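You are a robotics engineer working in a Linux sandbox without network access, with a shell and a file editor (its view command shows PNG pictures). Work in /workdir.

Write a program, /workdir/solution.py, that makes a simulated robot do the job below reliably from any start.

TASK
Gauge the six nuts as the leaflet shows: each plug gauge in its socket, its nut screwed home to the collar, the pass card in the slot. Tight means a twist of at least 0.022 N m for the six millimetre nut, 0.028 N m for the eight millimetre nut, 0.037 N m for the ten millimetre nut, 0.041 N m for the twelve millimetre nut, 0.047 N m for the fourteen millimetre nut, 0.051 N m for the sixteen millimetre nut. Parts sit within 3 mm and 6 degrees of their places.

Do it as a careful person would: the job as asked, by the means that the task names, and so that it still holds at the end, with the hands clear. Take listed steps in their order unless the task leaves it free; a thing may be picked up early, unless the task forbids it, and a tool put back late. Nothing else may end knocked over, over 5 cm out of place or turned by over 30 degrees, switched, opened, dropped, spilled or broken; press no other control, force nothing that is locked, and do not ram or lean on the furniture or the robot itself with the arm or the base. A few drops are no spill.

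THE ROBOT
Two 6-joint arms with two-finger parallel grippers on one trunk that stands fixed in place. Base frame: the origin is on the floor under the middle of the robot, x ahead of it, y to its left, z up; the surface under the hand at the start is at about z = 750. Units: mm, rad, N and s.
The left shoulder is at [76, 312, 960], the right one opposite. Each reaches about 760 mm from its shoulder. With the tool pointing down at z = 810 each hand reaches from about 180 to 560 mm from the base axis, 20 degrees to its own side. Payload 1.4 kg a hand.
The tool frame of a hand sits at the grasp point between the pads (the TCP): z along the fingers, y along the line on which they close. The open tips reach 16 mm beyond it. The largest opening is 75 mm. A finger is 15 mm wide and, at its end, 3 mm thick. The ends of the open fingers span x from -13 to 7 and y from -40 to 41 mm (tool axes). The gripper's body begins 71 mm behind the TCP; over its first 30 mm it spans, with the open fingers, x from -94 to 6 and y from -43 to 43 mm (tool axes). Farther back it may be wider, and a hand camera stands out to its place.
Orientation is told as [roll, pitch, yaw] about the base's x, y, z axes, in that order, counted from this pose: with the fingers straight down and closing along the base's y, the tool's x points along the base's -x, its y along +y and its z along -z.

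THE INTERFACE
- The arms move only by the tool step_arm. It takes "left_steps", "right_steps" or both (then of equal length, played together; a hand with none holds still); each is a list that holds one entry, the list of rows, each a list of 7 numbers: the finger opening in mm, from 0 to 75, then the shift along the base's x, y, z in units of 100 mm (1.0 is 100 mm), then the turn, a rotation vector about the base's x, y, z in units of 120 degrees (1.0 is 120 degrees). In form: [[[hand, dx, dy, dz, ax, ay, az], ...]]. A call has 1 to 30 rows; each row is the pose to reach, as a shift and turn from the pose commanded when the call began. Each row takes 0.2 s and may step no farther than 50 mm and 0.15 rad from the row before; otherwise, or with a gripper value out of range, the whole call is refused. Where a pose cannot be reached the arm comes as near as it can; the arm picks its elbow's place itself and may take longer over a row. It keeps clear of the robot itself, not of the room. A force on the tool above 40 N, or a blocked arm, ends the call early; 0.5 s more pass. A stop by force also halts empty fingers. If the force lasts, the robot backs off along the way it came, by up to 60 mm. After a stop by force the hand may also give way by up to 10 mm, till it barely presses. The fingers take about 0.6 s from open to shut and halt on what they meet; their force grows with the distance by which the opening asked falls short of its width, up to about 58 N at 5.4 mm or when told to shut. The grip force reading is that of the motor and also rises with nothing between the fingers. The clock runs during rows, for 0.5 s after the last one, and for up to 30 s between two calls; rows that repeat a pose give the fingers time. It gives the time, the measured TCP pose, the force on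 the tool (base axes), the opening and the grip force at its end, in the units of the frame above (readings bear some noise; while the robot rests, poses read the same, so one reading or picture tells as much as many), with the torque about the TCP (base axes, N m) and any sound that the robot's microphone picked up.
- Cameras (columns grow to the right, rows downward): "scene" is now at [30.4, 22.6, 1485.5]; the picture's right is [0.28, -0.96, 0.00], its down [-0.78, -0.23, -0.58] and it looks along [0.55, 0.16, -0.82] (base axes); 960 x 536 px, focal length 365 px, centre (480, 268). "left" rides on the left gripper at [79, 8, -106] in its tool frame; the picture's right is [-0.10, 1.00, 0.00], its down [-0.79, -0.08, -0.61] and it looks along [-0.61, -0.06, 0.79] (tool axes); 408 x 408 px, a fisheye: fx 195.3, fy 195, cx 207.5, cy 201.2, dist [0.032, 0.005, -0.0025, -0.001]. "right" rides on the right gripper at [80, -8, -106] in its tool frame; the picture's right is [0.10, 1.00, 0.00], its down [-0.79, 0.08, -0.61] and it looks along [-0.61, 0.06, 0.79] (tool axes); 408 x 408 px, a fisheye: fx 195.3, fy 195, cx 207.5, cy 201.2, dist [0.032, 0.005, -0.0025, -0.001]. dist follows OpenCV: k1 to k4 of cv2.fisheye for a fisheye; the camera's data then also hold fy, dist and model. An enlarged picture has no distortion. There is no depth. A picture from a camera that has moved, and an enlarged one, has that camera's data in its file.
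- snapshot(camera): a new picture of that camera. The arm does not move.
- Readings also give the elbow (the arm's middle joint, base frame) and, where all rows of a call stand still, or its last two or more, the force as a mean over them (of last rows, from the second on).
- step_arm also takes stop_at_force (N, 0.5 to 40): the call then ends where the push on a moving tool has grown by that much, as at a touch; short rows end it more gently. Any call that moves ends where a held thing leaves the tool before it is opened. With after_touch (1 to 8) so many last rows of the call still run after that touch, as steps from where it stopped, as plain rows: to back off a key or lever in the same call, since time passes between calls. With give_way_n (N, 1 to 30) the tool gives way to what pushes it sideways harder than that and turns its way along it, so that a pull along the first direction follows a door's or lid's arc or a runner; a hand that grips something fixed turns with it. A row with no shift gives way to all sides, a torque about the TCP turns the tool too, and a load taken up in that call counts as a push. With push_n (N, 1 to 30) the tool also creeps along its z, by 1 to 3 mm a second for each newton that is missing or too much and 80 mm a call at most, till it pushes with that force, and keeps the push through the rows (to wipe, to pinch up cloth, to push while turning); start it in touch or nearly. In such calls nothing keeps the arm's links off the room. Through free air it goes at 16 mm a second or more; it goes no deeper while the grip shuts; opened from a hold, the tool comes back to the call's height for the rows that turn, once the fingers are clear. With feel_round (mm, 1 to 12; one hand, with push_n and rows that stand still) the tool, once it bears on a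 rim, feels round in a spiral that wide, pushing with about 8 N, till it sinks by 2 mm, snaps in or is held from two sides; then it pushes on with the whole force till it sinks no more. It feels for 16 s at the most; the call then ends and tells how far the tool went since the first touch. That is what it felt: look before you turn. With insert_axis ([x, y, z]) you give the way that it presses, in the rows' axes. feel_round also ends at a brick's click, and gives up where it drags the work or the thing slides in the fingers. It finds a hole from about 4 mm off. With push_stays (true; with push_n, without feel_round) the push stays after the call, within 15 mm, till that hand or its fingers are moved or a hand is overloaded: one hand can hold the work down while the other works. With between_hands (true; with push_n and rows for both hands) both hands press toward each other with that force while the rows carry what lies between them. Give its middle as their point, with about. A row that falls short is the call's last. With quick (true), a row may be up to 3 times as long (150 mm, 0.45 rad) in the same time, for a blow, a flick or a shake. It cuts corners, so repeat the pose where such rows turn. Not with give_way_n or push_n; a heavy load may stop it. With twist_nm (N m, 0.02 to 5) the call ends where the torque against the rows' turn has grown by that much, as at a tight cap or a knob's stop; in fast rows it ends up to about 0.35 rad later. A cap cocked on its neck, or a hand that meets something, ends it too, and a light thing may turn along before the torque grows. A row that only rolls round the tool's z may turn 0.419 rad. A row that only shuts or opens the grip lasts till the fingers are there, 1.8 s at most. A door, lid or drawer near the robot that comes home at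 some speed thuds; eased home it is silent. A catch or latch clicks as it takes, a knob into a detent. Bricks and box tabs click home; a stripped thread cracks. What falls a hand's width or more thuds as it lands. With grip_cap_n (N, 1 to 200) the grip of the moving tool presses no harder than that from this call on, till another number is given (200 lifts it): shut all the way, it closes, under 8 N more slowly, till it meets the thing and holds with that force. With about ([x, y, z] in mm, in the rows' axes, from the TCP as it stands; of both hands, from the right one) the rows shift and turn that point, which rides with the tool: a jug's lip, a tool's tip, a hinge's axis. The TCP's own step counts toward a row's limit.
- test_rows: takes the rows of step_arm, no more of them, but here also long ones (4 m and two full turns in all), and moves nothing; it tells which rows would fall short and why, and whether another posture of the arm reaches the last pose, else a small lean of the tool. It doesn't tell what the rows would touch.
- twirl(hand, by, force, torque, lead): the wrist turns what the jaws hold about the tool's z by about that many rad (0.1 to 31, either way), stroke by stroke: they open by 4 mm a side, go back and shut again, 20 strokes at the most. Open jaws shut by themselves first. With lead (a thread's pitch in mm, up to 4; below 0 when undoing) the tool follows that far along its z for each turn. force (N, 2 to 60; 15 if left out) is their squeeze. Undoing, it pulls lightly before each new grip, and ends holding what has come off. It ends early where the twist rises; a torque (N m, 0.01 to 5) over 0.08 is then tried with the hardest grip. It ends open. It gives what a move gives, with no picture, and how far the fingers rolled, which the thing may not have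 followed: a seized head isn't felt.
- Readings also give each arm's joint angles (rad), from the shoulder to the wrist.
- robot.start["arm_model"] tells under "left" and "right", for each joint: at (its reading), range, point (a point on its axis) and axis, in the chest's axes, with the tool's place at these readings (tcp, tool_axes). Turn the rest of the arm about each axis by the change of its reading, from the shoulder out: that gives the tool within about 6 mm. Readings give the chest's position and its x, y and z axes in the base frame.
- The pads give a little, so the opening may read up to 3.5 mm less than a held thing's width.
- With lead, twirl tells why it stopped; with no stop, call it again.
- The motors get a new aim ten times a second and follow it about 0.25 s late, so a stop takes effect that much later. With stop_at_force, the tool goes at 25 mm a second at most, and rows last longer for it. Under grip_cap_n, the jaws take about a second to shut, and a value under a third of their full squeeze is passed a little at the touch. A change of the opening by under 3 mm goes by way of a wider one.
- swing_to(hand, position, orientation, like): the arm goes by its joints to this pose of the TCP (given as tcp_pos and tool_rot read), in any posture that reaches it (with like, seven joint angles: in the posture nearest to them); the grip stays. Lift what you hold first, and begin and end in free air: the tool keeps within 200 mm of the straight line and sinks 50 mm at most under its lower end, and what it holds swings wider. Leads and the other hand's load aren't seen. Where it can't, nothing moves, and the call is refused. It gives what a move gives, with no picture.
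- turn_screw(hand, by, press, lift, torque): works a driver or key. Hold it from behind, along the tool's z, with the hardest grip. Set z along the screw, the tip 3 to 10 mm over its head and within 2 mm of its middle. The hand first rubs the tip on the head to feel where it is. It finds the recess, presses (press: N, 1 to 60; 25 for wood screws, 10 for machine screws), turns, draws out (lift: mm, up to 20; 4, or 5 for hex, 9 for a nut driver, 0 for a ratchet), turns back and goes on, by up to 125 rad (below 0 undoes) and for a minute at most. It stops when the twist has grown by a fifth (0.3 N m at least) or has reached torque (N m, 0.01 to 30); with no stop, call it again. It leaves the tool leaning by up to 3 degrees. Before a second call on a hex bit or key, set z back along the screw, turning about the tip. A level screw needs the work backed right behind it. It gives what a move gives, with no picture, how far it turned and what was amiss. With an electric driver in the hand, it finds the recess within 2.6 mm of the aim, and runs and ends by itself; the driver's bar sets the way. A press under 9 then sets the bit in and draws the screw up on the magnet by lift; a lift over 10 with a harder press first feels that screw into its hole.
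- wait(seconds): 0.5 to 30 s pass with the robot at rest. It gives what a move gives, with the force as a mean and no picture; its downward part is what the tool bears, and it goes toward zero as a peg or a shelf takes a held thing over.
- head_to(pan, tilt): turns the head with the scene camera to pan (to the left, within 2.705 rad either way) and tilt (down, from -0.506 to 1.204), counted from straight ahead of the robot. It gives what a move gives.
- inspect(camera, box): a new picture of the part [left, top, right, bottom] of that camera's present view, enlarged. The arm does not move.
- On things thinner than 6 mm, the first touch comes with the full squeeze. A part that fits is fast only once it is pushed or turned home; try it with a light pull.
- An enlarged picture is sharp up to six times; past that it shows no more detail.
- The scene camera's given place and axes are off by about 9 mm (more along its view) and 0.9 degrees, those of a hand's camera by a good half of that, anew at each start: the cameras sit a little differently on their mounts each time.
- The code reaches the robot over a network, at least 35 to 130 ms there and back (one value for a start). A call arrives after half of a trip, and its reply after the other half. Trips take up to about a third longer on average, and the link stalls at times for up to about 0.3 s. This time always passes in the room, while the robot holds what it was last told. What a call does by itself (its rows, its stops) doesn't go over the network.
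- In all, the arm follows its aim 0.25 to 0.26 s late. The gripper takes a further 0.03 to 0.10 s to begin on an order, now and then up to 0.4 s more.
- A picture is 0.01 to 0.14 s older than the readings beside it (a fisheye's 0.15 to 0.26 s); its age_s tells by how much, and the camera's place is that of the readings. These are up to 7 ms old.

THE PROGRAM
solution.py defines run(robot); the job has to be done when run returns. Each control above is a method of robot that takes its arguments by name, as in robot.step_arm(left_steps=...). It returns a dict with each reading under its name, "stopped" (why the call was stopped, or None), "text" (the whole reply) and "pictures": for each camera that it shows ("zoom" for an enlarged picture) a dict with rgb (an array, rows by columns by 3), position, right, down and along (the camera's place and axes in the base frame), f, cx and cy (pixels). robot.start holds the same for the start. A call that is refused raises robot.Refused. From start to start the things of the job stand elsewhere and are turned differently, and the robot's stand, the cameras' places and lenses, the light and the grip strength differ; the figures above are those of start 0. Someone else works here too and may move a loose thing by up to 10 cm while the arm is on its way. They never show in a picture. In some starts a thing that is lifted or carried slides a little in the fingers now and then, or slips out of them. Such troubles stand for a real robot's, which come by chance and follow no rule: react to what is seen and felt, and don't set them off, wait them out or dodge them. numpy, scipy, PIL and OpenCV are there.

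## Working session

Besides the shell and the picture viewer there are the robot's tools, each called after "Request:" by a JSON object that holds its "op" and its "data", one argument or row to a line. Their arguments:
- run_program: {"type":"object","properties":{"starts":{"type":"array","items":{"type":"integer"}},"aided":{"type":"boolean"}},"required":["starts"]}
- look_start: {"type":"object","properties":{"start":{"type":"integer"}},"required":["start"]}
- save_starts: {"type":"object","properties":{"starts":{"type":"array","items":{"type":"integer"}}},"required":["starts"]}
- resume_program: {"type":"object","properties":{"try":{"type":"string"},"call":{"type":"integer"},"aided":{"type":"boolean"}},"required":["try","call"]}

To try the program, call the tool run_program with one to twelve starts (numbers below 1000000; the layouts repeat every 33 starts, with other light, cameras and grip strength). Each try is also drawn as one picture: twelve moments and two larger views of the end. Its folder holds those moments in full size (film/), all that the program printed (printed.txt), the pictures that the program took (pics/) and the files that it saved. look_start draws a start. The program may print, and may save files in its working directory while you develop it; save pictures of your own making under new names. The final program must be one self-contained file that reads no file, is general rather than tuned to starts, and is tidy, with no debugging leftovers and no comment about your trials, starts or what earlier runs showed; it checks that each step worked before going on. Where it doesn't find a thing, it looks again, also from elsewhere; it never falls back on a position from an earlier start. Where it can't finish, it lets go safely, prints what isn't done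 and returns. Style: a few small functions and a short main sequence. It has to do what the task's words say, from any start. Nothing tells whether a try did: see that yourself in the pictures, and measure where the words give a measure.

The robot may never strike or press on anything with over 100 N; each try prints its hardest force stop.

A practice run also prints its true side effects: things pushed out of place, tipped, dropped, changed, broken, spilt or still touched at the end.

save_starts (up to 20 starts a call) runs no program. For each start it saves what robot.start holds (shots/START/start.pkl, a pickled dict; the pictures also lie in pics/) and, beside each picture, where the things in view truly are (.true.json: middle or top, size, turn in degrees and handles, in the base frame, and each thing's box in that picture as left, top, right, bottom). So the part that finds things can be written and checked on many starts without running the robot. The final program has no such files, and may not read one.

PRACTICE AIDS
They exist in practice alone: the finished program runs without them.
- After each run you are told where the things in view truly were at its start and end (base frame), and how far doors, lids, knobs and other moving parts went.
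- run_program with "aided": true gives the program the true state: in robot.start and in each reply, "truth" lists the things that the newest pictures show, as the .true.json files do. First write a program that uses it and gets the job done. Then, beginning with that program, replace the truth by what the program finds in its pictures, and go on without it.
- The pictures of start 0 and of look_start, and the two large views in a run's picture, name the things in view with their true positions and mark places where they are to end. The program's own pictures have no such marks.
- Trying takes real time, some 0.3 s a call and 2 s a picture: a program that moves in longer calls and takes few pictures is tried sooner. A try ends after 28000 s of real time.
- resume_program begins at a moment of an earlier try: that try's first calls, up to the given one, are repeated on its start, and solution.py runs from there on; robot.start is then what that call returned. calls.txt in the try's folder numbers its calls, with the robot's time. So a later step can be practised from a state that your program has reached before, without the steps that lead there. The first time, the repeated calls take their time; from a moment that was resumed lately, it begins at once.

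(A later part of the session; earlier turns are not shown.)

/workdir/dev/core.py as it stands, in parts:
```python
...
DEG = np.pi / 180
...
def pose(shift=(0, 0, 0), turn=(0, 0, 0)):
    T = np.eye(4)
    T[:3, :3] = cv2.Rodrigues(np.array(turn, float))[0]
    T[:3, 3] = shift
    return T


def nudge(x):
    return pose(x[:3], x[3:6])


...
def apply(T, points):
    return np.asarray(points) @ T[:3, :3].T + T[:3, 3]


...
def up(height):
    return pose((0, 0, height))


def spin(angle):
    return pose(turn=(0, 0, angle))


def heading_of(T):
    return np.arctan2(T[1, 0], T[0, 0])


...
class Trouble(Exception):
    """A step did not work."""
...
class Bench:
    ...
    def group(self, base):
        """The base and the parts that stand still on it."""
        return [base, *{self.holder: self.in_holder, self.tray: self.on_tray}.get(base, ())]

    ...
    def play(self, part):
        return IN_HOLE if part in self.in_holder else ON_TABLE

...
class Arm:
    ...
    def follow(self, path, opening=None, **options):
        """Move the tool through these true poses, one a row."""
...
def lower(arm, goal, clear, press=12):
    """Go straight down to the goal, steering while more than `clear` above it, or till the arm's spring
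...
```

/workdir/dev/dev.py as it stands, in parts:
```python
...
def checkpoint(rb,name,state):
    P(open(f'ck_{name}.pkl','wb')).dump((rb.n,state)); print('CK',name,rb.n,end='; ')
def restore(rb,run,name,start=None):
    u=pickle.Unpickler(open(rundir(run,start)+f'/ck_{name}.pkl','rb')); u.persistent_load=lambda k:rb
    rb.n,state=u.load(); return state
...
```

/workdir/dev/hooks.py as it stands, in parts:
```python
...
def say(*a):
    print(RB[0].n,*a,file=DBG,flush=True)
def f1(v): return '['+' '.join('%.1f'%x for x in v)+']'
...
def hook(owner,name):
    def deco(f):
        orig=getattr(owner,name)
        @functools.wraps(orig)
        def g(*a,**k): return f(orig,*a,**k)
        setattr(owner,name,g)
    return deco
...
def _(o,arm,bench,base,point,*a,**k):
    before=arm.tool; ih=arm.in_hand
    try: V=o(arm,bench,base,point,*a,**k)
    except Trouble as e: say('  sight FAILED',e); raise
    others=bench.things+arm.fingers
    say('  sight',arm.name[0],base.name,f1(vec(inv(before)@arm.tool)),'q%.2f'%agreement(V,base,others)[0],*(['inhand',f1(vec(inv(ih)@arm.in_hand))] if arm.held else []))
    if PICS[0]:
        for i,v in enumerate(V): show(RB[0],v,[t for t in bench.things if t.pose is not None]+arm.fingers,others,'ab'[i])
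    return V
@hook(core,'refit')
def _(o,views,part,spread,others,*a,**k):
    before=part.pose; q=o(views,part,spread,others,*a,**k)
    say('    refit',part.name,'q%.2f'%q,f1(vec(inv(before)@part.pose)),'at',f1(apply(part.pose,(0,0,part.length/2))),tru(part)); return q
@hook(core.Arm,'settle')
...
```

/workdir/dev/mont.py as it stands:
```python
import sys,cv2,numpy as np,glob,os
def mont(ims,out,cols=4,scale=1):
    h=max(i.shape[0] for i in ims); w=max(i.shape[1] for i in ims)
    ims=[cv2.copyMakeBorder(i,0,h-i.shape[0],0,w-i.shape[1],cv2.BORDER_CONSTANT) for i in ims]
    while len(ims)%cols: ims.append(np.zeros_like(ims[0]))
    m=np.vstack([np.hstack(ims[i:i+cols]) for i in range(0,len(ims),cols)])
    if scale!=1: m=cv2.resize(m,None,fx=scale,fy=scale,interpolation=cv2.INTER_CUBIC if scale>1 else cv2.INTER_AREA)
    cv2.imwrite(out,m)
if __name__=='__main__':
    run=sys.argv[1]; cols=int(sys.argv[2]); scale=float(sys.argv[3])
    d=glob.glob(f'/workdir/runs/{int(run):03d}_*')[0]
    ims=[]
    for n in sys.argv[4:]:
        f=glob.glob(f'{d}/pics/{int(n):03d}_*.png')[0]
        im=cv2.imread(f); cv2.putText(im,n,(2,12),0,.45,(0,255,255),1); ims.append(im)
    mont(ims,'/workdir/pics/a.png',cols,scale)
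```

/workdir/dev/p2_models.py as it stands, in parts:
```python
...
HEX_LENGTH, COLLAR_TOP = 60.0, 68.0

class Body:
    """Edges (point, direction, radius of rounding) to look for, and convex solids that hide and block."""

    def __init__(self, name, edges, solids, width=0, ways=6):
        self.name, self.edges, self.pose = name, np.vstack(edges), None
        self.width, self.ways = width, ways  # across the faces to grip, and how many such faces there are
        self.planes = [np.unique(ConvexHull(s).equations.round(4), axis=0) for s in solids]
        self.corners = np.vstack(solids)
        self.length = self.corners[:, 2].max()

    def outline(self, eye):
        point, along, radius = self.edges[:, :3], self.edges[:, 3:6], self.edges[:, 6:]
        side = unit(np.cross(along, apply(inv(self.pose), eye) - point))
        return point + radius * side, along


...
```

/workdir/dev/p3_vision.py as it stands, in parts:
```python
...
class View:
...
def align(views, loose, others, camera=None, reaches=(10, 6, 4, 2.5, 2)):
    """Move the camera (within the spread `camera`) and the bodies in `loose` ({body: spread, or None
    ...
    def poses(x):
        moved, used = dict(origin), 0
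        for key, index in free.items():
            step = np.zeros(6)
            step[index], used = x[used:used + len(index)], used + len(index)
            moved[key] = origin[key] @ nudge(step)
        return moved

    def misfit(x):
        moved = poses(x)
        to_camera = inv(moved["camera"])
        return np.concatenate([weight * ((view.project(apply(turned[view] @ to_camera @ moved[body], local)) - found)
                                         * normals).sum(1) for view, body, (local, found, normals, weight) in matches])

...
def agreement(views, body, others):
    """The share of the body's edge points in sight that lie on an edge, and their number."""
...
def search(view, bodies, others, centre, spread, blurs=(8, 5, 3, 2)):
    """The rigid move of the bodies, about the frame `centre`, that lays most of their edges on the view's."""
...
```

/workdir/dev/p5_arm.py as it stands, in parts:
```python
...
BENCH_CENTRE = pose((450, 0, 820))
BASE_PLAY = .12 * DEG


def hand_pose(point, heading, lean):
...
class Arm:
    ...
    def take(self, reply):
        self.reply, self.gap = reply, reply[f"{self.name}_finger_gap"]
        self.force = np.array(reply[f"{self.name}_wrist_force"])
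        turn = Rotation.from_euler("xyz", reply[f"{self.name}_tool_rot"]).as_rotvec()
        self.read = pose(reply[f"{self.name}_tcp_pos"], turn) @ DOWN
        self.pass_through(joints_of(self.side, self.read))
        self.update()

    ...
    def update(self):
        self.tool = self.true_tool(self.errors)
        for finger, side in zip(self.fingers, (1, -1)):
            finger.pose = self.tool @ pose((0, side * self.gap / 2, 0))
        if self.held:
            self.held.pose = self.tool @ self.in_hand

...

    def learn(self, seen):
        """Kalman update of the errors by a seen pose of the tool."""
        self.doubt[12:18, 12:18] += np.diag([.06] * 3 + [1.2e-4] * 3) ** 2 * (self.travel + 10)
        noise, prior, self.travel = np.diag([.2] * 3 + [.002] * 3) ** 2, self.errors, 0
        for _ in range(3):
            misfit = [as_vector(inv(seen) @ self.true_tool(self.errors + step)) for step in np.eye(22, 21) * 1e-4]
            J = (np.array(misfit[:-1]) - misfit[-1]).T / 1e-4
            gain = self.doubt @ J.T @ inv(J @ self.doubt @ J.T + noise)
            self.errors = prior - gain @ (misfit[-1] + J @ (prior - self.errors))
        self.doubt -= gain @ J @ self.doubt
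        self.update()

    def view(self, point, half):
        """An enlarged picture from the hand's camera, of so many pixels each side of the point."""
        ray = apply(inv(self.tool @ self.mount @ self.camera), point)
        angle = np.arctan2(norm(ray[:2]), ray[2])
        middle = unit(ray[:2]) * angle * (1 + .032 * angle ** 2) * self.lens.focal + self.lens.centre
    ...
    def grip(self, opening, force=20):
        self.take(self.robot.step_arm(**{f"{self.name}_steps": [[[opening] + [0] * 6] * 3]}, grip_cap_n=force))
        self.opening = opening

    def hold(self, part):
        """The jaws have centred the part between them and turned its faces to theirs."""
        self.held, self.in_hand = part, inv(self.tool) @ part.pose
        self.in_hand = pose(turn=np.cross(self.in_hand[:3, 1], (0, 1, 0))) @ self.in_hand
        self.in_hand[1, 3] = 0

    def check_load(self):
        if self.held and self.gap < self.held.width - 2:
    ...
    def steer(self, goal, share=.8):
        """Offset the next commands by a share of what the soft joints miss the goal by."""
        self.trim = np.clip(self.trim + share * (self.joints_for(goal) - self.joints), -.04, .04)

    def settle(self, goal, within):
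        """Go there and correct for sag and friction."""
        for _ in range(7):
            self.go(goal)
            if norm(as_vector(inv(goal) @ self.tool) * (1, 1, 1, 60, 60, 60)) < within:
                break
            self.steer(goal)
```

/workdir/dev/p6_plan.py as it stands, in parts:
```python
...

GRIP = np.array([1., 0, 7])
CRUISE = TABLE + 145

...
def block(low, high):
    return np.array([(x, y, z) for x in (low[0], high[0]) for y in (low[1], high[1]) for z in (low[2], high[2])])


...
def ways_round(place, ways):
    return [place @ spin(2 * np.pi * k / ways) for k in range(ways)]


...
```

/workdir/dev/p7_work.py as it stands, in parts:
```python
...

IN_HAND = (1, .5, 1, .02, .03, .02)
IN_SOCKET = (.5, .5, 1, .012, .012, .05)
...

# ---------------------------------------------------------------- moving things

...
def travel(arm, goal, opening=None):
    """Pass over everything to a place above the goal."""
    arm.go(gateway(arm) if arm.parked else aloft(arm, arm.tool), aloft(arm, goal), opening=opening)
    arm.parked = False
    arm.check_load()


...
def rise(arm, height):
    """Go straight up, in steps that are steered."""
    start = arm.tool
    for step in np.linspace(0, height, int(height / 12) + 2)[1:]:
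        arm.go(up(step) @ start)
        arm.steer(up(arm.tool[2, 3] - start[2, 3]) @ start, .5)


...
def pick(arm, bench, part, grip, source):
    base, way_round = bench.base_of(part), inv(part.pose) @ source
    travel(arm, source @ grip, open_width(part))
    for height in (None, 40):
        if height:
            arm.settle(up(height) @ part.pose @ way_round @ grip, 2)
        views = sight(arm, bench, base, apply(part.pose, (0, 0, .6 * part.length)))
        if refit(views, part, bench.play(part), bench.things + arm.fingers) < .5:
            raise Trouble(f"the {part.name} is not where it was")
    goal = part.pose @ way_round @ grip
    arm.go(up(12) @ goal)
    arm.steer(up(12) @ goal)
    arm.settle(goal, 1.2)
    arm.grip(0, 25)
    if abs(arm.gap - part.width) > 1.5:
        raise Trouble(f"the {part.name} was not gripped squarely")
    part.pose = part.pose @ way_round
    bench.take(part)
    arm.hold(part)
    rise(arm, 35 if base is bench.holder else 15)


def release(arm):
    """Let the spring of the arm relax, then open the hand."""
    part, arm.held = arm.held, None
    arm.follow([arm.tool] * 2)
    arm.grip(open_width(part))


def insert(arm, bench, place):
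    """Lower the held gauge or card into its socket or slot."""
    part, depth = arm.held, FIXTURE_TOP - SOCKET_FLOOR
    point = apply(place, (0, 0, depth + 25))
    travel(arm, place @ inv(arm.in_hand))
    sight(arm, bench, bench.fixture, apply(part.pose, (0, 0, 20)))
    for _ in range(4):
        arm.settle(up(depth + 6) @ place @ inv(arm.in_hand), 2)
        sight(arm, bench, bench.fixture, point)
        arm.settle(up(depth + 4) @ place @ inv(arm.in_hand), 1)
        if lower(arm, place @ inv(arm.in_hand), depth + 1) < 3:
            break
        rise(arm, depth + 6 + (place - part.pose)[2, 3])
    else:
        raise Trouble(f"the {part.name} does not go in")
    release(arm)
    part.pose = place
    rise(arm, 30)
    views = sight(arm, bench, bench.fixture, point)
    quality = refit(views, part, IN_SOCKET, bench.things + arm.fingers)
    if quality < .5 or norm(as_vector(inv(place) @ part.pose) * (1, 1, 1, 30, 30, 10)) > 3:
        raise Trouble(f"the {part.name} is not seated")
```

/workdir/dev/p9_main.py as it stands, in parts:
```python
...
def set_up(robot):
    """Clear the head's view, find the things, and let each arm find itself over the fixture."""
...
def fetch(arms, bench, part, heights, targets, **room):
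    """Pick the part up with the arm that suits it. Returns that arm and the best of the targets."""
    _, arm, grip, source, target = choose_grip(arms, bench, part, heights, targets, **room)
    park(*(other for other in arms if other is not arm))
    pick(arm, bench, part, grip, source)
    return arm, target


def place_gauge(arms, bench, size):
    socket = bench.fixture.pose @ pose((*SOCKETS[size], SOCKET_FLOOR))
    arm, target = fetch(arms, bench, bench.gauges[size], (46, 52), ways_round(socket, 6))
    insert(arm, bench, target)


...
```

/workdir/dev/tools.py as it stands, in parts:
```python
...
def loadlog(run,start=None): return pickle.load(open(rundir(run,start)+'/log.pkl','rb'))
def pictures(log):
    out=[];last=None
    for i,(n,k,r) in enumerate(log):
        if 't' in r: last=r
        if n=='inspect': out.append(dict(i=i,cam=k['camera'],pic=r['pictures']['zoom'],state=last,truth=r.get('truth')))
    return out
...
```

```bash
cd /workdir/dev; python3 - <<'E'
def sub(f,*pairs):
    s=open(f).read()
    for a,b in pairs:
        assert a in s,(f,a)
        s=s.replace(a,b)
    open(f,'w').write(s)
sub('p2_models.py',("self.name, self.edges, self.pose = name, np.vstack(edges), None","self.name, self.edges, self.pose = name, np.vstack(edges), None"),
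 ("class Body:\n    \"\"\"Edges (point, direction, radius of rounding) to look for, and convex solids that hide and block.\"\"\"\n","class Body:\n    \"\"\"Edges (point, direction, radius of rounding) to look for, and convex solids that hide and block.\"\"\"\n    pivot = 0  # the height about which it tilts\n"))
sub('p3_vision.py',("moved[key] = origin[key] @ nudge(step)","pivot = getattr(key, \"pivot\", 0)\n            moved[key] = origin[key] @ up(pivot) @ nudge(step) @ up(-pivot)"))
sub('p5_arm.py',('''    def learn(self, seen):
        """Kalman update of the errors by a seen pose of the tool."""
''','''    def learn(self, seen, limit):
        """Kalman update of the errors by a seen pose of the tool, unless it is too unlikely."""
'''),('''            gain = self.doubt @ J.T @ inv(J @ self.doubt @ J.T + noise)
''','''            expected = J @ self.doubt @ J.T + noise
            if misfit[-1] @ inv(expected + 30 * noise) @ misfit[-1] > limit ** 2:
                return False
            gain = self.doubt @ J.T @ inv(expected)
'''),('''        self.doubt -= gain @ J @ self.doubt
        self.update()
''','''        self.doubt -= gain @ J @ self.doubt
        self.update()
        return True

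    def rest(self):
        self.take(self.robot.wait(seconds=.5))
'''),("-.04, .04)","-.028, .028)"),
("        self.in_hand[1, 3] = 0\n","        self.in_hand[1, 3] = 0\n        part.pivot = apply(inv(self.in_hand), GRIP)[2]\n"),
("BASE_PLAY = .12 * DEG\n","BASE_PLAY = .12 * DEG\nGRIP = np.array([1., 0, 7])\n"))
sub('p6_plan.py',("GRIP = np.array([1., 0, 7])\n",""))
s=open('p7_work.py').read()
i=s.index('IN_HAND ='); j=s.index('# ---------------------------------------------------------------- moving things')
s=s[:i]+'''IN_HAND = (.3, .3, 1, .004, .02, .01)
SLID = (2, .3, 8, .004, .08, .01)
IN_SOCKET = (.3, .3, .5, .012, .012, .04)


def refit(views, part, others, spread, wider=None):
    """Fit the part to the views; also seek it within the wider spread. Returns how well it fits."""
    before = part.pose
    align(views, {part: spread}, others, reaches=(5, 3, 2))
    quality, found = agreement(views, part, others)[0], part.pose
    if wider and quality < .93:
        part.pose = before
        part.pose = search(views[-1], [part], others, before @ up(part.pivot), wider) @ before
        align(views, {part: np.minimum(wider, np.multiply(spread, 3))}, others, reaches=(5, 3, 2))
        rival = agreement(views, part, others)[0]
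        if rival > quality + .06:
            return rival
    part.pose = found
    return quality


def sight(arm, bench, base, point):
    """Correct the arm by two pictures of the base around the point, check its load, and return the pictures."""
    arm.rest()
    views = [arm.view(point - (0, 0, 45), 105), arm.view(point, 60)]
    anchors = [thing for thing in bench.group(base) if thing.pose is not None]
    others, trials = bench.things + arm.fingers, []

    def see_from(tool):
        for view in views:
            view.pose = tool @ view.on_hand

    for seek in (False, True):
        see_from(arm.tool)
        if seek:
            see_from(inv(search(views[0], anchors, others, views[0].pose, (8, 8, 8, .04, .04, .04))) @ arm.tool)
        align(views, dict.fromkeys(anchors), others, (6, 6, 6, .04, .04, .04))
        trials.append((agreement(views, base, others)[0], views[0].pose @ inv(views[0].on_hand)))
        if trials[0][0] > .85:
            break
    quality, seen = max(trials, key=lambda trial: trial[0])
    if quality < .6 or not arm.learn(seen, np.inf if base is bench.fixture else 6):
        raise Trouble(f"the {base.name} is not where it was")
    see_from(arm.tool)
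    if arm.held:
        if refit(views, arm.held, others, IN_HAND, SLID) < .5:
            raise Trouble(f"the {arm.held.name} is not in the hand")
        arm.in_hand = inv(arm.tool) @ arm.held.pose
    return views


'''+s[j:]
s=s.replace("refit(views, part, bench.play(part), bench.things + arm.fingers)","refit(views, part, bench.things + arm.fingers, bench.play(part))")
s=s.replace("refit(views, part, IN_SOCKET, bench.things + arm.fingers)","refit(views, part, bench.things + arm.fingers, IN_SOCKET)")
s=s.replace("arm.steer(up(arm.tool[2, 3] - start[2, 3]) @ start, .5)","arm.steer(up(step) @ start, .6)").replace("int(height / 12) + 2","int(abs(height) / 9) + 2")
s=s.replace("arm.grip(0, 25)","arm.grip(0, 60 if base is bench.holder else 25)")
s=s.replace("    part, arm.held = arm.held, None\n","    part, arm.held = arm.held, None\n    part.pivot = 0\n")
s=s.replace("""        arm.settle(up(depth + 6) @ place @ inv(arm.in_hand), 2)
        sight(arm, bench, bench.fixture, point)
        arm.settle(up(depth + 4) @ place @ inv(arm.in_hand), 1)
""","""        arm.settle(up(depth + 14) @ place @ inv(arm.in_hand), 2)
        sight(arm, bench, bench.fixture, point)
        arm.settle(up(depth + 8) @ place @ inv(arm.in_hand), 1.2)
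""").replace("rise(arm, depth + 6 + (place - part.pose)[2, 3])","rise(arm, depth + 14 + (place - part.pose)[2, 3])").replace("(0, 0, depth + 25))","(0, 0, depth + 35))")
s=s.replace("sight(arm, bench, bench.fixture, apply(part.pose, (0, 0, 20)))","sight(arm, bench, bench.fixture, apply(part.pose, (0, 0, 15)))")
open('p7_work.py','w').write(s)
sub('hooks.py',("def _(o,views,part,spread,others,*a,**k):\n    before=part.pose; q=o(views,part,spread,others,*a,**k)","def _(o,views,part,*a,**k):\n    before=part.pose; q=o(views,part,*a,**k)"),
("f1(vec(inv(before)@part.pose)),'at'","f1(vec(up(-part.pivot)@inv(before)@part.pose@up(part.pivot))),'at'"),
(",*(['inhand',f1(vec(inv(ih)@arm.in_hand))] if arm.held else [])",""))
E
cat > p8_nuts.py <<'E'
# ---------------------------------------------------------------- screwing the nuts on

SWEEP = 30 * DEG


def on_stud(gauge, height, heading):
    return pose(apply(gauge.pose, (0, 0, height)), (0, 0, heading))


E
cat >> p9_main.py <<'E'


def fetch_nut(arms, bench, size):
    nut, gauge = bench.nuts[size], bench.gauges[size]
    height = max(.6 * nut.length, 15)
    return fetch(arms, bench, nut, (height, height + 3), ways_round(gauge.pose @ up(COLLAR_TOP), 24),
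                 sweep=(-SWEEP, 0, SWEEP), mate=gauge)
E
./build.sh; cat > ../solution.py <<'E'
import sys; sys.path.insert(0,'/workdir/dev')
from hooks import *
@session
def run(rb):
    bench,arms=core.set_up(rb); checkpoint(rb,'setup',(bench,arms))
    for size in (16,14,12,10,8,6):
        core.place_gauge(arms,bench,size); checkpoint(rb,f'g{size}',(bench,arms))
    arm,target=core.fetch_nut(arms,bench,6); g=bench.gauges[6]; n=arm.held; h=heading_of(target)
    at=lambda z,t: on_stud(g,g.length+z,h+t)@inv(arm.in_hand)
    core.travel(arm,at(0,SWEEP)); core.sight(arm,bench,bench.fixture,apply(n.pose,(0,0,0)))
    for z in (12,5):
        arm.settle(at(z,SWEEP),1.5); V=core.sight(arm,bench,bench.fixture,apply(g.pose,(0,0,g.length)))
        core.refit(V,g,bench.things+arm.fingers,IN_SOCKET)
    checkpoint(rb,'hover6',(bench,arms,h))
E
```

```text
(no output)
```

Request:
{"op": "run_program", "data": {
  "starts": [99,105,108],
  "aided": true
}}

```text
start 99: the program ran to its end; ended at 372 s after 360 calls; force stops 0; side effects: fo nut6 is still touched; picture: runs/013_start99/film.png
truly, at the start (base frame, mm): white plug gauge middle [509.0, 216.0, 793.0], turned -70.0 degrees; yellow plug gauge middle [406.0, 179.0, 794.0], turned -70.0 degrees; red plug gauge middle [458.0, 197.0, 795.0], turned -70.0 degrees; green plug gauge middle [490.0, 269.0, 795.0], turned -70.0 degrees; blue plug gauge middle [387.0, 231.0, 796.0], turned -70.0 degrees; purple plug gauge middle [439.0, 250.0, 796.0], turned -70.0 degrees; green pass card middle [347.0, 187.0, 787.0], turned -70.0 degrees; six millimetre nut middle [450.0, -294.0, 762.0], turned 41.0 degrees; eight millimetre nut middle [506.0, -230.0, 765.0], turned -105.0 degrees; ten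 millimetre nut middle [538.0, -240.0, 768.0], turned -87.0 degrees; twelve millimetre nut middle [429.0, -246.0, 771.0], turned -87.0 degrees; fourteen millimetre nut middle [494.0, -280.0, 774.0], turned -77.0 degrees; sixteen millimetre nut middle [541.0, -292.0, 777.0], turned -87.0 degrees; first off tray middle [485.0, -269.0, 758.0], turned -87.0 degrees; wooden gauge holder middle [425.0, 215.0, 763.0], turned -70.0 degrees; leaflet middle [718.0, 46.0, 883.0], turned -94.0 degrees
truly, at the end (base frame, mm): white plug gauge middle [466.0, 90.0, 795.0], turned -90.0 degrees; yellow plug gauge middle [466.0, 35.0, 795.0], turned -89.0 degrees; red plug gauge middle [466.0, -20.0, 796.0], turned -90.0 degrees; green plug gauge middle [526.0, 90.0, 796.0], turned -90.0 degrees; blue plug gauge middle [526.0, 35.0, 797.0], turned -90.0 degrees; purple plug gauge middle [526.0, -20.0, 797.0], turned -90.0 degrees; green pass card middle [347.0, 187.0, 787.0], turned -70.0 degrees; six millimetre nut middle [466.0, 91.0, 847.0], turned 135.0 degrees; eight millimetre nut middle [506.0, -230.0, 765.0], turned -105.0 degrees; ten millimetre nut middle [538.0, -240.0, 768.0], turned -87.0 degrees; twelve millimetre nut middle [429.0, -246.0, 771.0], turned -87.0 degrees; fourteen millimetre nut middle [494.0, -280.0, 774.0], turned -77.0 degrees; sixteen millimetre nut middle [541.0, -292.0, 777.0], turned -87.0 degrees; wooden gauge holder middle [424.0, 215.0, 763.0], turned -70.0 degrees; leaflet middle [718.0, 46.0, 883.0], turned -94.0 degrees; first off tray middle [485.0, -269.0, 758.0], turned -87.0 degrees
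CK setup 21; CK g16 75; CK g14 122; CK g12 172; CK g10 228; CK g8 280; CK g6 332; CK hover6 360; calls 360 real 533

start 105: the program ran to its end; ended at 147 s after 129 calls; force stops 0; side effects: none; picture: runs/013_start105/film.png
truly, at the start (base frame, mm): white plug gauge middle [551.0, 44.0, 793.0], turned -101.0 degrees; yellow plug gauge middle [443.0, 65.0, 794.0], turned -101.0 degrees; red plug gauge middle [497.0, 54.0, 795.0], turned -101.0 degrees; green plug gauge middle [562.0, 99.0, 795.0], turned -101.0 degrees; blue plug gauge middle [454.0, 120.0, 796.0], turned -101.0 degrees; purple plug gauge middle [508.0, 109.0, 796.0], turned -101.0 degrees; green pass card middle [397.0, 102.0, 787.0], turned -101.0 degrees; six millimetre nut middle [438.0, -411.0, 762.0], turned 105.0 degrees; eight millimetre nut middle [518.0, -382.0, 765.0], turned -126.0 degrees; ten millimetre nut middle [563.0, -415.0, 768.0], turned -126.0 degrees; twelve millimetre nut middle [446.0, -359.0, 771.0], turned -61.0 degrees; fourteen millimetre nut middle [488.0, -424.0, 774.0], turned -126.0 degrees; sixteen millimetre nut middle [532.0, -457.0, 777.0], turned -126.0 degrees; first off tray middle [503.0, -403.0, 758.0], turned -126.0 degrees; small open cardboard box middle [553.0, -693.0, 867.0], turned 90.0 degrees; wooden gauge holder middle [478.0, 86.0, 763.0], turned -101.0 degrees
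truly, at the end (base frame, mm): white plug gauge middle [551.0, 44.0, 793.0], turned -101.0 degrees; yellow plug gauge middle [443.0, 65.0, 794.0], turned -101.0 degrees; red plug gauge middle [497.0, 54.0, 795.0], turned -101.0 degrees; green plug gauge middle [562.0, 99.0, 795.0], turned -101.0 degrees; blue plug gauge middle [576.0, -115.0, 797.0], turned -151.0 degrees; purple plug gauge middle [576.0, -170.0, 797.0], turned -151.0 degrees; green pass card middle [397.0, 102.0, 787.0], turned -101.0 degrees; six millimetre nut middle [438.0, -411.0, 762.0], turned 105.0 degrees; eight millimetre nut middle [518.0, -382.0, 765.0], turned -126.0 degrees; ten millimetre nut middle [563.0, -415.0, 768.0], turned -126.0 degrees; twelve millimetre nut middle [446.0, -359.0, 771.0], turned -61.0 degrees; fourteen millimetre nut middle [488.0, -424.0, 774.0], turned -126.0 degrees; sixteen millimetre nut middle [532.0, -457.0, 777.0], turned -126.0 degrees; wooden gauge holder middle [478.0, 86.0, 763.0], turned -101.0 degrees; leaflet middle [785.0, -187.0, 883.0], turned -92.0 degrees; parts scoop middle [850.0, 330.0, 771.0], turned 90.0 degrees
CK setup 21; CK g16 78; CK g14 125; EXC 129 Trouble('the holder is not where it was')
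calls 129 real 212

start 108: the program ran to its end; ended at 382 s after 373 calls; force stops 0; side effects: fo nut6 is still touched; picture: runs/013_start108/film.png
truly, at the start (base frame, mm): white plug gauge middle [594.0, 161.0, 793.0], turned -120.0 degrees; yellow plug gauge middle [499.0, 216.0, 794.0], turned -120.0 degrees; red plug gauge middle [547.0, 189.0, 795.0], turned -120.0 degrees; green plug gauge middle [622.0, 209.0, 795.0], turned -120.0 degrees; blue plug gauge middle [527.0, 265.0, 796.0], turned -120.0 degrees; purple plug gauge middle [575.0, 237.0, 796.0], turned -120.0 degrees; green pass card middle [468.0, 267.0, 787.0], turned -120.0 degrees; six millimetre nut middle [420.0, -234.0, 762.0], turned -100.0 degrees; eight millimetre nut middle [483.0, -193.0, 765.0], turned -100.0 degrees; ten millimetre nut middle [537.0, -203.0, 768.0], turned -100.0 degrees; twelve millimetre nut middle [416.0, -181.0, 771.0], turned 129.0 degrees; fourteen millimetre nut middle [474.0, -244.0, 774.0], turned -100.0 degrees; sixteen millimetre nut middle [544.0, -249.0, 777.0], turned 18.0 degrees; small open cardboard box middle [553.0, -543.0, 867.0], turned 90.0 degrees; first off tray middle [478.0, -219.0, 758.0], turned -100.0 degrees; wooden gauge holder middle [539.0, 225.0, 763.0], turned -120.0 degrees
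truly, at the end (base frame, mm): white plug gauge middle [516.0, 90.0, 795.0], turned -150.0 degrees; yellow plug gauge middle [516.0, 35.0, 795.0], turned -150.0 degrees; red plug gauge middle [516.0, -19.0, 796.0], turned -150.0 degrees; green plug gauge middle [576.0, 90.0, 796.0], turned -150.0 degrees; blue plug gauge middle [576.0, 35.0, 797.0], turned -151.0 degrees; purple plug gauge middle [576.0, -20.0, 797.0], turned 150.0 degrees; green pass card middle [468.0, 267.0, 787.0], turned -120.0 degrees; six millimetre nut middle [516.0, 87.0, 847.0], turned -46.0 degrees; eight millimetre nut middle [483.0, -193.0, 765.0], turned -100.0 degrees; ten millimetre nut middle [537.0, -203.0, 768.0], turned -100.0 degrees; twelve millimetre nut middle [416.0, -181.0, 771.0], turned 129.0 degrees; fourteen millimetre nut middle [474.0, -244.0, 774.0], turned -100.0 degrees; sixteen millimetre nut middle [544.0, -249.0, 777.0], turned 18.0 degrees; wooden gauge holder middle [539.0, 225.0, 763.0], turned -120.0 degrees; leaflet middle [787.0, 32.0, 883.0], turned -88.0 degrees; first off tray middle [478.0, -219.0, 758.0], turned -100.0 degrees
CK setup 21; CK g16 71; CK g14 123; CK g12 176; CK g10 236; CK g8 286; CK g6 339; CK hover6 373; calls 373 real 545
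```

```bash
cd /workdir/runs; awk '$1>=332' 013_start99/dbg.txt | cut -c1-170; awk '$1>=339' 013_start108/dbg.txt | cut -c1-170; grep -h "sight" 013_start105/dbg.txt | cut -c1-100; grep -h "lower" 013_*/dbg.txt | cut -c1-100; grep -h -A3 "refit M8" 013_start108/dbg.txt | grep refit | cut -c1-150
```

```text
332   sight l fixture [-0.4 -0.5 -0.2 -0.1 -0.0 0.0] q0.86
332     refit M6 gauge q0.84 [-0.1 -0.2 -0.3 0.4 -0.4 0.4] at [473.7 82.5 794.2] true [466.0, 90.0, 795.0] yaw -90.0 tilt 0
332 PLAN M6 nut right lean 28 merit 8 t 39.1
337   sight r tray [0.2 1.1 -2.4 -0.7 0.1 0.1] q0.99
337     refit M6 nut q0.72 [-0.1 -0.1 0.0 0.0 0.0 2.7] at [453.4 -301.2 762.0] true [450.0, -294.0, 762.0] yaw 41.0 tilt 0
339   settle 2 [-0.7 0.3 -0.4 0.1 0.3 0.1] trim [-1.7 4.6 0.3 -2.1 2.6 4.1]
342   sight r tray [-0.6 -0.6 0.0 0.1 -0.0 0.1] q0.99
342     refit M6 nut q0.83 [0.2 0.1 0.0 0.0 0.0 1.6] at [453.5 -301.0 762.0] true [450.0, -294.0, 762.0] yaw 41.0 tilt 0
344   settle 1 [0.3 -0.7 0.5 -0.2 -0.2 0.2] trim [0.6 4.5 -2.2 0.5 4.6 4.1]
345   grip (0, 25) gap 9.3 [-0.9 0.9 -0.9 0.2 0.2 0.3]
347   rise 15 [-0.4 -0.2 -1.7 -0.1 0.4 -0.1] gap 9.3
351     refit M6 nut q0.95 [0.1 -1.0 0.2 -0.1 0.1 0.1] at [475.3 84.1 907.1] true [467.0, 91.0, 907.0] yaw 135.0 tilt 3
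351   sight r fixture [1.0 1.0 3.4 0.3 0.4 -0.1] q1.00
353   settle 2 [-0.3 0.8 0.8 0.2 -0.1 0.1] trim [-0.8 5.7 -3.9 -0.8 7.2 0.7]
356     refit M6 nut q0.96 [0.0 0.2 0.6 -0.0 0.1 -0.1] at [473.6 82.2 853.9] true [465.0, 90.0, 854.0] yaw 135.0 tilt 0
356   sight r fixture [0.8 -1.0 -0.2 0.0 -0.0 0.1] q0.99
356     refit M6 gauge q0.83 [-0.1 -0.0 -0.0 -0.4 0.4 -0.1] at [474.0 82.5 794.2] true [466.0, 90.0, 795.0] yaw -90.0 tilt 0
357   settle 1 [0.2 0.4 1.3 0.1 0.1 -0.1] trim [-0.8 5.7 -3.9 -0.8 7.2 0.7]
360     refit M6 nut q0.96 [-0.0 -0.0 -0.2 -0.0 -0.1 -0.1] at [474.2 83.1 846.9] true [466.0, 91.0, 847.0] yaw 135.0 tilt 0
360   sight r fixture [-0.2 0.0 0.0 -0.0 -0.0 0.0] q0.98
360     refit M6 gauge q0.85 [0.0 -0.1 0.0 -0.2 0.0 0.1] at [474.1 82.5 794.2] true [466.0, 90.0, 795.0] yaw -90.0 tilt 0
339   sight l fixture [0.0 -0.4 0.3 -0.0 -0.0 -0.1] q0.91
339     refit M6 gauge q0.81 [-0.1 -0.0 -0.2 0.2 -0.3 0.6] at [517.0 85.9 794.3] true [516.0, 90.0, 795.0] yaw -150.0 tilt 0
339 PLAN M6 nut right lean 52 merit 8 t 37.1
344   sight r tray [-3.0 -0.7 -4.6 -0.1 -0.2 0.2] q0.99
344     refit M6 nut q0.75 [-0.1 -0.3 0.0 0.0 0.0 -0.1] at [421.4 -239.3 762.0] true [420.0, -234.0, 762.0] yaw -100.0 tilt 0
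345   settle 1 [0.4 0.1 -0.1 0.1 0.2 -0.4] trim [0.0 0.0 0.0 0.0 0.0 0.0]
348   sight r tray [0.0 -0.1 0.5 -0.3 -0.1 -0.0] q0.91
348     refit M6 nut q0.85 [-0.3 0.0 0.0 0.0 0.0 1.1] at [421.2 -239.4 762.0] true [420.0, -234.0, 762.0] yaw -100.0 tilt 0
354   settle 5 [-0.4 0.5 -0.3 -0.0 0.2 0.0] trim [0.3 -7.0 3.3 -1.4 6.0 1.7]
355   grip (0, 25) gap 9.1 [1.0 0.0 1.0 0.1 -0.4 -0.1]
357   rise 15 [-1.1 -0.1 -1.2 -0.1 0.1 -0.1] gap 9.1
361     refit M6 nut q0.95 [2.0 0.5 -2.4 0.1 4.2 1.0] at [521.1 83.5 907.7] true [519.0, 85.0, 909.0] yaw -45.0 tilt 1
361   sight r fixture [1.5 -3.1 3.3 0.4 0.8 -0.3] q0.97
363   settle 2 [-0.6 -0.6 1.1 -0.0 0.1 -0.2] trim [-1.4 2.2 2.3 -5.2 2.8 -6.5]
366     refit M6 nut q0.86 [-0.1 0.1 0.1 -0.1 -0.7 -0.2] at [516.1 85.1 854.8] true [514.0, 87.0, 855.0] yaw -46.0 tilt 5
366   sight r fixture [-0.5 -0.3 -0.6 -0.1 -0.1 -0.1] q0.99
366     refit M6 gauge q0.84 [-0.1 -0.1 0.0 -0.2 0.4 -0.6] at [517.2 85.9 794.3] true [516.0, 90.0, 795.0] yaw -150.0 tilt 0
370   settle 4 [0.4 -0.4 1.0 -0.2 -0.1 -0.0] trim [-0.4 4.6 -19.5 17.7 0.3 9.0]
373     refit M6 nut q0.89 [-0.1 -0.0 0.1 -0.1 -0.6 -0.2] at [517.8 85.3 846.8] true [516.0, 87.0, 847.0] yaw -46.0 tilt 4
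373   sight r fixture [-0.0 -0.3 0.1 0.0 -0.1 0.0] q1.00
373     refit M6 gauge q0.86 [-0.0 -0.0 -0.0 -0.0 -0.0 0.0] at [517.1 85.9 794.3] true [516.0, 90.0, 795.0] yaw -150.0 tilt 0
15   sight l fixture [-3.9 -7.0 8.6 0.0 0.5 1.3] q0.91
20   sight r fixture [6.7 -14.6 1.3 1.2 2.6 -1.2] q0.94
25   sight r holder [5.5 -1.2 0.6 0.2 0.8 -0.1] q0.99
30   sight r holder [-0.7 -0.1 1.0 -0.1 0.1 -0.0] q0.98
42   sight r fixture [2.2 -0.4 0.1 -0.2 -0.2 0.3] q0.97
47   sight r fixture [0.1 0.9 -0.6 -0.1 0.0 -0.0] q0.98
78   sight r fixture [-0.0 0.1 -0.0 -0.0 -0.0 -0.0] q0.99
82   sight r holder [-0.3 2.2 1.9 0.3 -0.0 -0.6] q0.99
88   sight r holder [-1.1 -1.4 0.5 0.1 0.0 0.1] q0.96
99   sight r fixture [-0.5 -1.2 -0.1 -0.2 -0.1 0.2] q0.95
104   sight r fixture [0.6 0.3 -0.8 -0.1 -0.1 0.0] q0.96
125   sight r fixture [0.1 0.5 -0.5 -0.1 -0.0 -0.0] q0.94
129   sight FAILED the holder is not where it was
    views = sight(arm, bench, base, apply(part.pose, (0, 0, .6 * part.length)))
  File "/workdir/dev/core.py", line 847, in sight
69   lower 15 [0.6 0.6 -0.5 0.3 -0.1 -0.3] lag [4.9 0.1 3.0]
116   lower 10 [0.6 -0.4 0.2 -0.3 -0.3 0.0] lag [1.5 0.2 -2.2]
62   lower 12 [1.0 -0.8 0.2 -0.2 -0.1 -0.0] lag [2.7 -2.3 3.1]
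114   lower 13 [1.7 -0.9 -2.2 -0.2 -0.5 -0.4] lag [0.7 -1.8 -2.1]
167   lower 14 [0.4 -0.5 -0.1 -0.1 0.1 0.1] lag [1.4 -0.1 -0.6]
227   lower 13 [-0.2 0.3 0.1 -0.3 -0.3 0.1] lag [1.7 -0.3 -1.2]
277   lower 13 [0.3 -0.4 0.1 -0.4 -0.2 0.0] lag [1.0 0.1 -3.6]
330   lower 13 [1.1 -0.1 0.5 -0.3 -0.5 0.3] lag [-1.2 0.4 -4.1]
66   lower 14 [0.1 0.2 0.4 -0.0 -0.1 0.0] lag [3.3 -2.4 -3.9]
113   lower 12 [0.1 -0.5 0.3 -0.2 -0.2 0.1] lag [1.7 -1.4 -0.9]
163   lower 13 [0.7 0.1 -0.1 -0.2 -0.0 0.1] lag [1.4 -0.2 -2.9]
219   lower 14 [0.4 -0.4 0.1 -0.1 -0.0 -0.0] lag [0.7 -0.2 -1.9]
271   lower 12 [0.5 0.2 0.1 -0.0 -0.1 0.2] lag [0.1 -0.8 -2.0]
323   lower 12 [0.6 -0.2 -1.1 -0.4 -0.5 -0.1] lag [-0.4 0.4 -2.8]
240     refit M8 gauge q0.81 [0.1 -0.2 0.0 -0.1 0.0 -0.2] at [499.9 211.8 794.1] true [499.0, 216.0, 794.0] yaw -120.0 tilt 0
245     refit M8 gauge q0.87 [0.1 -0.2 0.0 0.0 -0.0 0.5] at [499.7 211.9 794.1] true [499.0, 216.0, 794.0] yaw -120.0 tilt 0
256     refit M8 gauge q0.96 [0.0 0.0 0.1 0.2 -1.3 0.4] at [520.5 31.6 939.8] true [520.0, 35.0, 940.0] yaw -150.0 tilt 1
261     refit M8 gauge q0.95 [0.1 -0.2 -0.2 -0.0 -0.2 0.0] at [518.1 30.9 832.7] true [517.0, 35.0, 833.0] yaw -150.0 tilt 1
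286     refit M8 gauge q0.80 [-0.1 0.0 -0.3 -0.2 -0.1 0.2] at [517.3 31.1 794.8] true [516.0, 35.0, 795.0] yaw -150.0 tilt 0
290     refit M6 gauge q0.82 [-0.0 -0.2 0.0 0.0 -0.1 -0.9] at [594.9 156.6 793.5] true [594.0, 161.0, 793.0] yaw -120.0 tilt 0
```

```bash
cd /workdir/dev; cat > t_pic.py <<'E'
import sys
from tools import *
run,st=int(sys.argv[1]),int(sys.argv[2]); L=loadlog(run,st); off=int(sys.argv[5]) if len(sys.argv)>5 else 0
ims=[L[int(i)-off][2]['pictures'][list(L[int(i)-off][2]['pictures'])[0]]['rgb'][::-1,::-1,::-1].copy() for i in sys.argv[3].split(',')]
mont(ims,'/workdir/pics/a.png',min(4,len(ims)),float(sys.argv[4]))
E
python3 t_pic.py 13 105 128,129,24,25 0.9
```

```text
(no output)
```

View /workdir/pics/a.png

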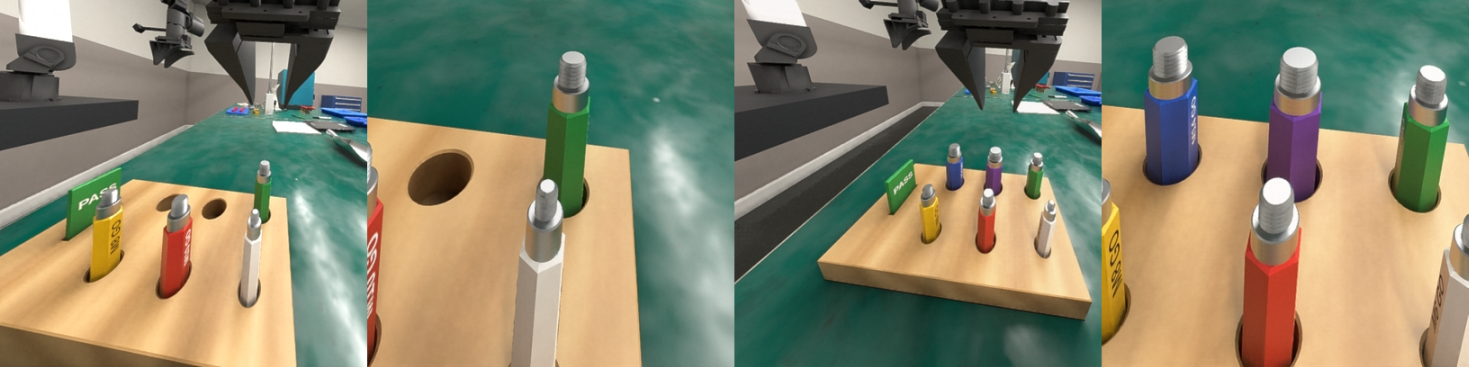

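```bash
cd /workdir/dev; cat > ../solution.py <<'E'
import sys; sys.path.insert(0,'/workdir/dev')
from hooks import *
@session
def run(rb):
    bench,arms,h=restore(rb,13,'hover6',99); arm=arms[1]; g=bench.gauges[6]; n=arm.held
    def look(tag):
        V=core.sight(arm,bench,bench.fixture,apply(g.pose,(0,0,g.length)))
        core.refit(V,g,bench.things+arm.fingers,(.3,.3,3,.012,.012,.04))
        rel=apply(spin(-heading_of(n.pose)),n.pose[:3,3]-apply(g.pose,(0,0,g.length)))
        say('LOOK',tag,f1(rel),'gauge z %.1f'%g.pose[2,3],'tilt',f1(vec(spin(-heading_of(g.pose))@g.pose)[3:5]))
    for dy in (3,2,1.5,1,.5,0):
        tip=apply(g.pose,(0,0,g.length)); tip[2]=757+g.length; tip=tip+apply(spin(h+SWEEP),(0,dy,0)); H=inv(arm.in_hand)
        at=lambda z,t: pose(tip+(0,0,z),(0,0,h+t))@H
        arm.settle(at(4,SWEEP),.8)
        z=core.lower(arm,at(-3,SWEEP),3.5,10); look(f'down {dy}')
        zc=(arm.aim-arm.read)[2,3]
        arm.follow([at(z-3-10,t) for t in np.linspace(SWEEP,-SWEEP,9)[1:]]); look('turned')
        arm.follow([at(zz,-SWEEP) for zz in (-6,-2,2,5,8)]); look('lifted')
        if n.pose[2,3]-apply(g.pose,(0,0,g.length))[2]<1: say('CAUGHT',dy); break
        arm.go(at(6,SWEEP))
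    checkpoint(rb,'caught',(bench,arms,h))
E
cat >> hooks.py <<'E'
class Replay:
    """Feeds the logged replies of a run again."""
    Refused=Exception
    def __init__(s,run,start,first=0): s.log=loadlog(run,start); s.start=s.log[0][2]; s.n=0; s.first=first
    def __getattr__(s,n):
        def f(**k):
            s.n+=1; name,_,r=s.log[s.n-s.first]
            assert name==n,(s.n,name,n)
            if r.get('truth'): s.truth=r['truth']
            return r
        if n=='truth': return []
        return f
E
mkdir -p /tmp/w; cd /tmp/w; cat > t.py <<'E'
import sys; sys.path.insert(0,'/workdir/dev')
from hooks import *
rb=RB[0]=Replay(13,105); bench,arms=restore(rb,13,'g14',105)
@hook(core.Arm,'learn')
def _(o,arm,seen,limit):
    print(vec(inv(arm.tool)@seen))
    for l in (4,6,8,10,14,20):
        a=copy.copy(arm); a.doubt=arm.doubt.copy(); a.fingers=copy.deepcopy(arm.fingers); print(l,o(a,seen,l))
    return o(arm,seen,limit)
try: core.place_gauge(arms,bench,12)
except Exception as e: print(repr(e))
E
python3 t.py; cat dbg.txt
```

```text
Trouble('the holder is not where it was')
125 PLAN M12 gauge right lean 52 merit 11 t 140.2
129   sight FAILED the holder is not where it was
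```

Request:
{"op": "resume_program", "data": {
  "try": "013_start99",
  "call": 360,
  "aided": true
}}

```text
start 99: the program ran to its end; ended at 524 s after 161 calls; force stops 0; side effects: fo nut6 is still touched; picture: runs/014_start99/film.png
truly, at the start (base frame, mm): white plug gauge middle [509.0, 216.0, 793.0], turned -70.0 degrees; yellow plug gauge middle [406.0, 179.0, 794.0], turned -70.0 degrees; red plug gauge middle [458.0, 197.0, 795.0], turned -70.0 degrees; green plug gauge middle [490.0, 269.0, 795.0], turned -70.0 degrees; blue plug gauge middle [387.0, 231.0, 796.0], turned -70.0 degrees; purple plug gauge middle [439.0, 250.0, 796.0], turned -70.0 degrees; green pass card middle [347.0, 187.0, 787.0], turned -70.0 degrees; six millimetre nut middle [450.0, -294.0, 762.0], turned 41.0 degrees; eight millimetre nut middle [506.0, -230.0, 765.0], turned -105.0 degrees; ten millimetre nut middle [538.0, -240.0, 768.0], turned -87.0 degrees; twelve millimetre nut middle [429.0, -246.0, 771.0], turned -87.0 degrees; fourteen millimetre nut middle [494.0, -280.0, 774.0], turned -77.0 degrees; sixteen millimetre nut middle [541.0, -292.0, 777.0], turned -87.0 degrees; first off tray middle [485.0, -269.0, 758.0], turned -87.0 degrees; wooden gauge holder middle [425.0, 215.0, 763.0], turned -70.0 degrees; leaflet middle [718.0, 46.0, 883.0], turned -94.0 degrees
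truly, at the end (base frame, mm): white plug gauge middle [466.0, 91.0, 802.0], turned -28.0 degrees; yellow plug gauge middle [466.0, 35.0, 795.0], turned -89.0 degrees; red plug gauge middle [466.0, -20.0, 796.0], turned -90.0 degrees; green plug gauge middle [526.0, 90.0, 796.0], turned -90.0 degrees; blue plug gauge middle [526.0, 35.0, 797.0], turned -90.0 degrees; purple plug gauge middle [526.0, -20.0, 797.0], turned -90.0 degrees; green pass card middle [347.0, 187.0, 787.0], turned -70.0 degrees; six millimetre nut middle [467.0, 94.0, 848.0], turned 136.0 degrees; eight millimetre nut middle [506.0, -230.0, 765.0], turned -105.0 degrees; ten millimetre nut middle [538.0, -240.0, 768.0], turned -87.0 degrees; twelve millimetre nut middle [429.0, -246.0, 771.0], turned -87.0 degrees; fourteen millimetre nut middle [494.0, -280.0, 774.0], turned -77.0 degrees; sixteen millimetre nut middle [541.0, -292.0, 777.0], turned -87.0 degrees; wooden gauge holder middle [424.0, 215.0, 763.0], turned -70.0 degrees; leaflet middle [718.0, 46.0, 883.0], turned -94.0 degrees; first off tray middle [485.0, -269.0, 758.0], turned -87.0 degrees
CK caught 521; calls 521 real 276
```

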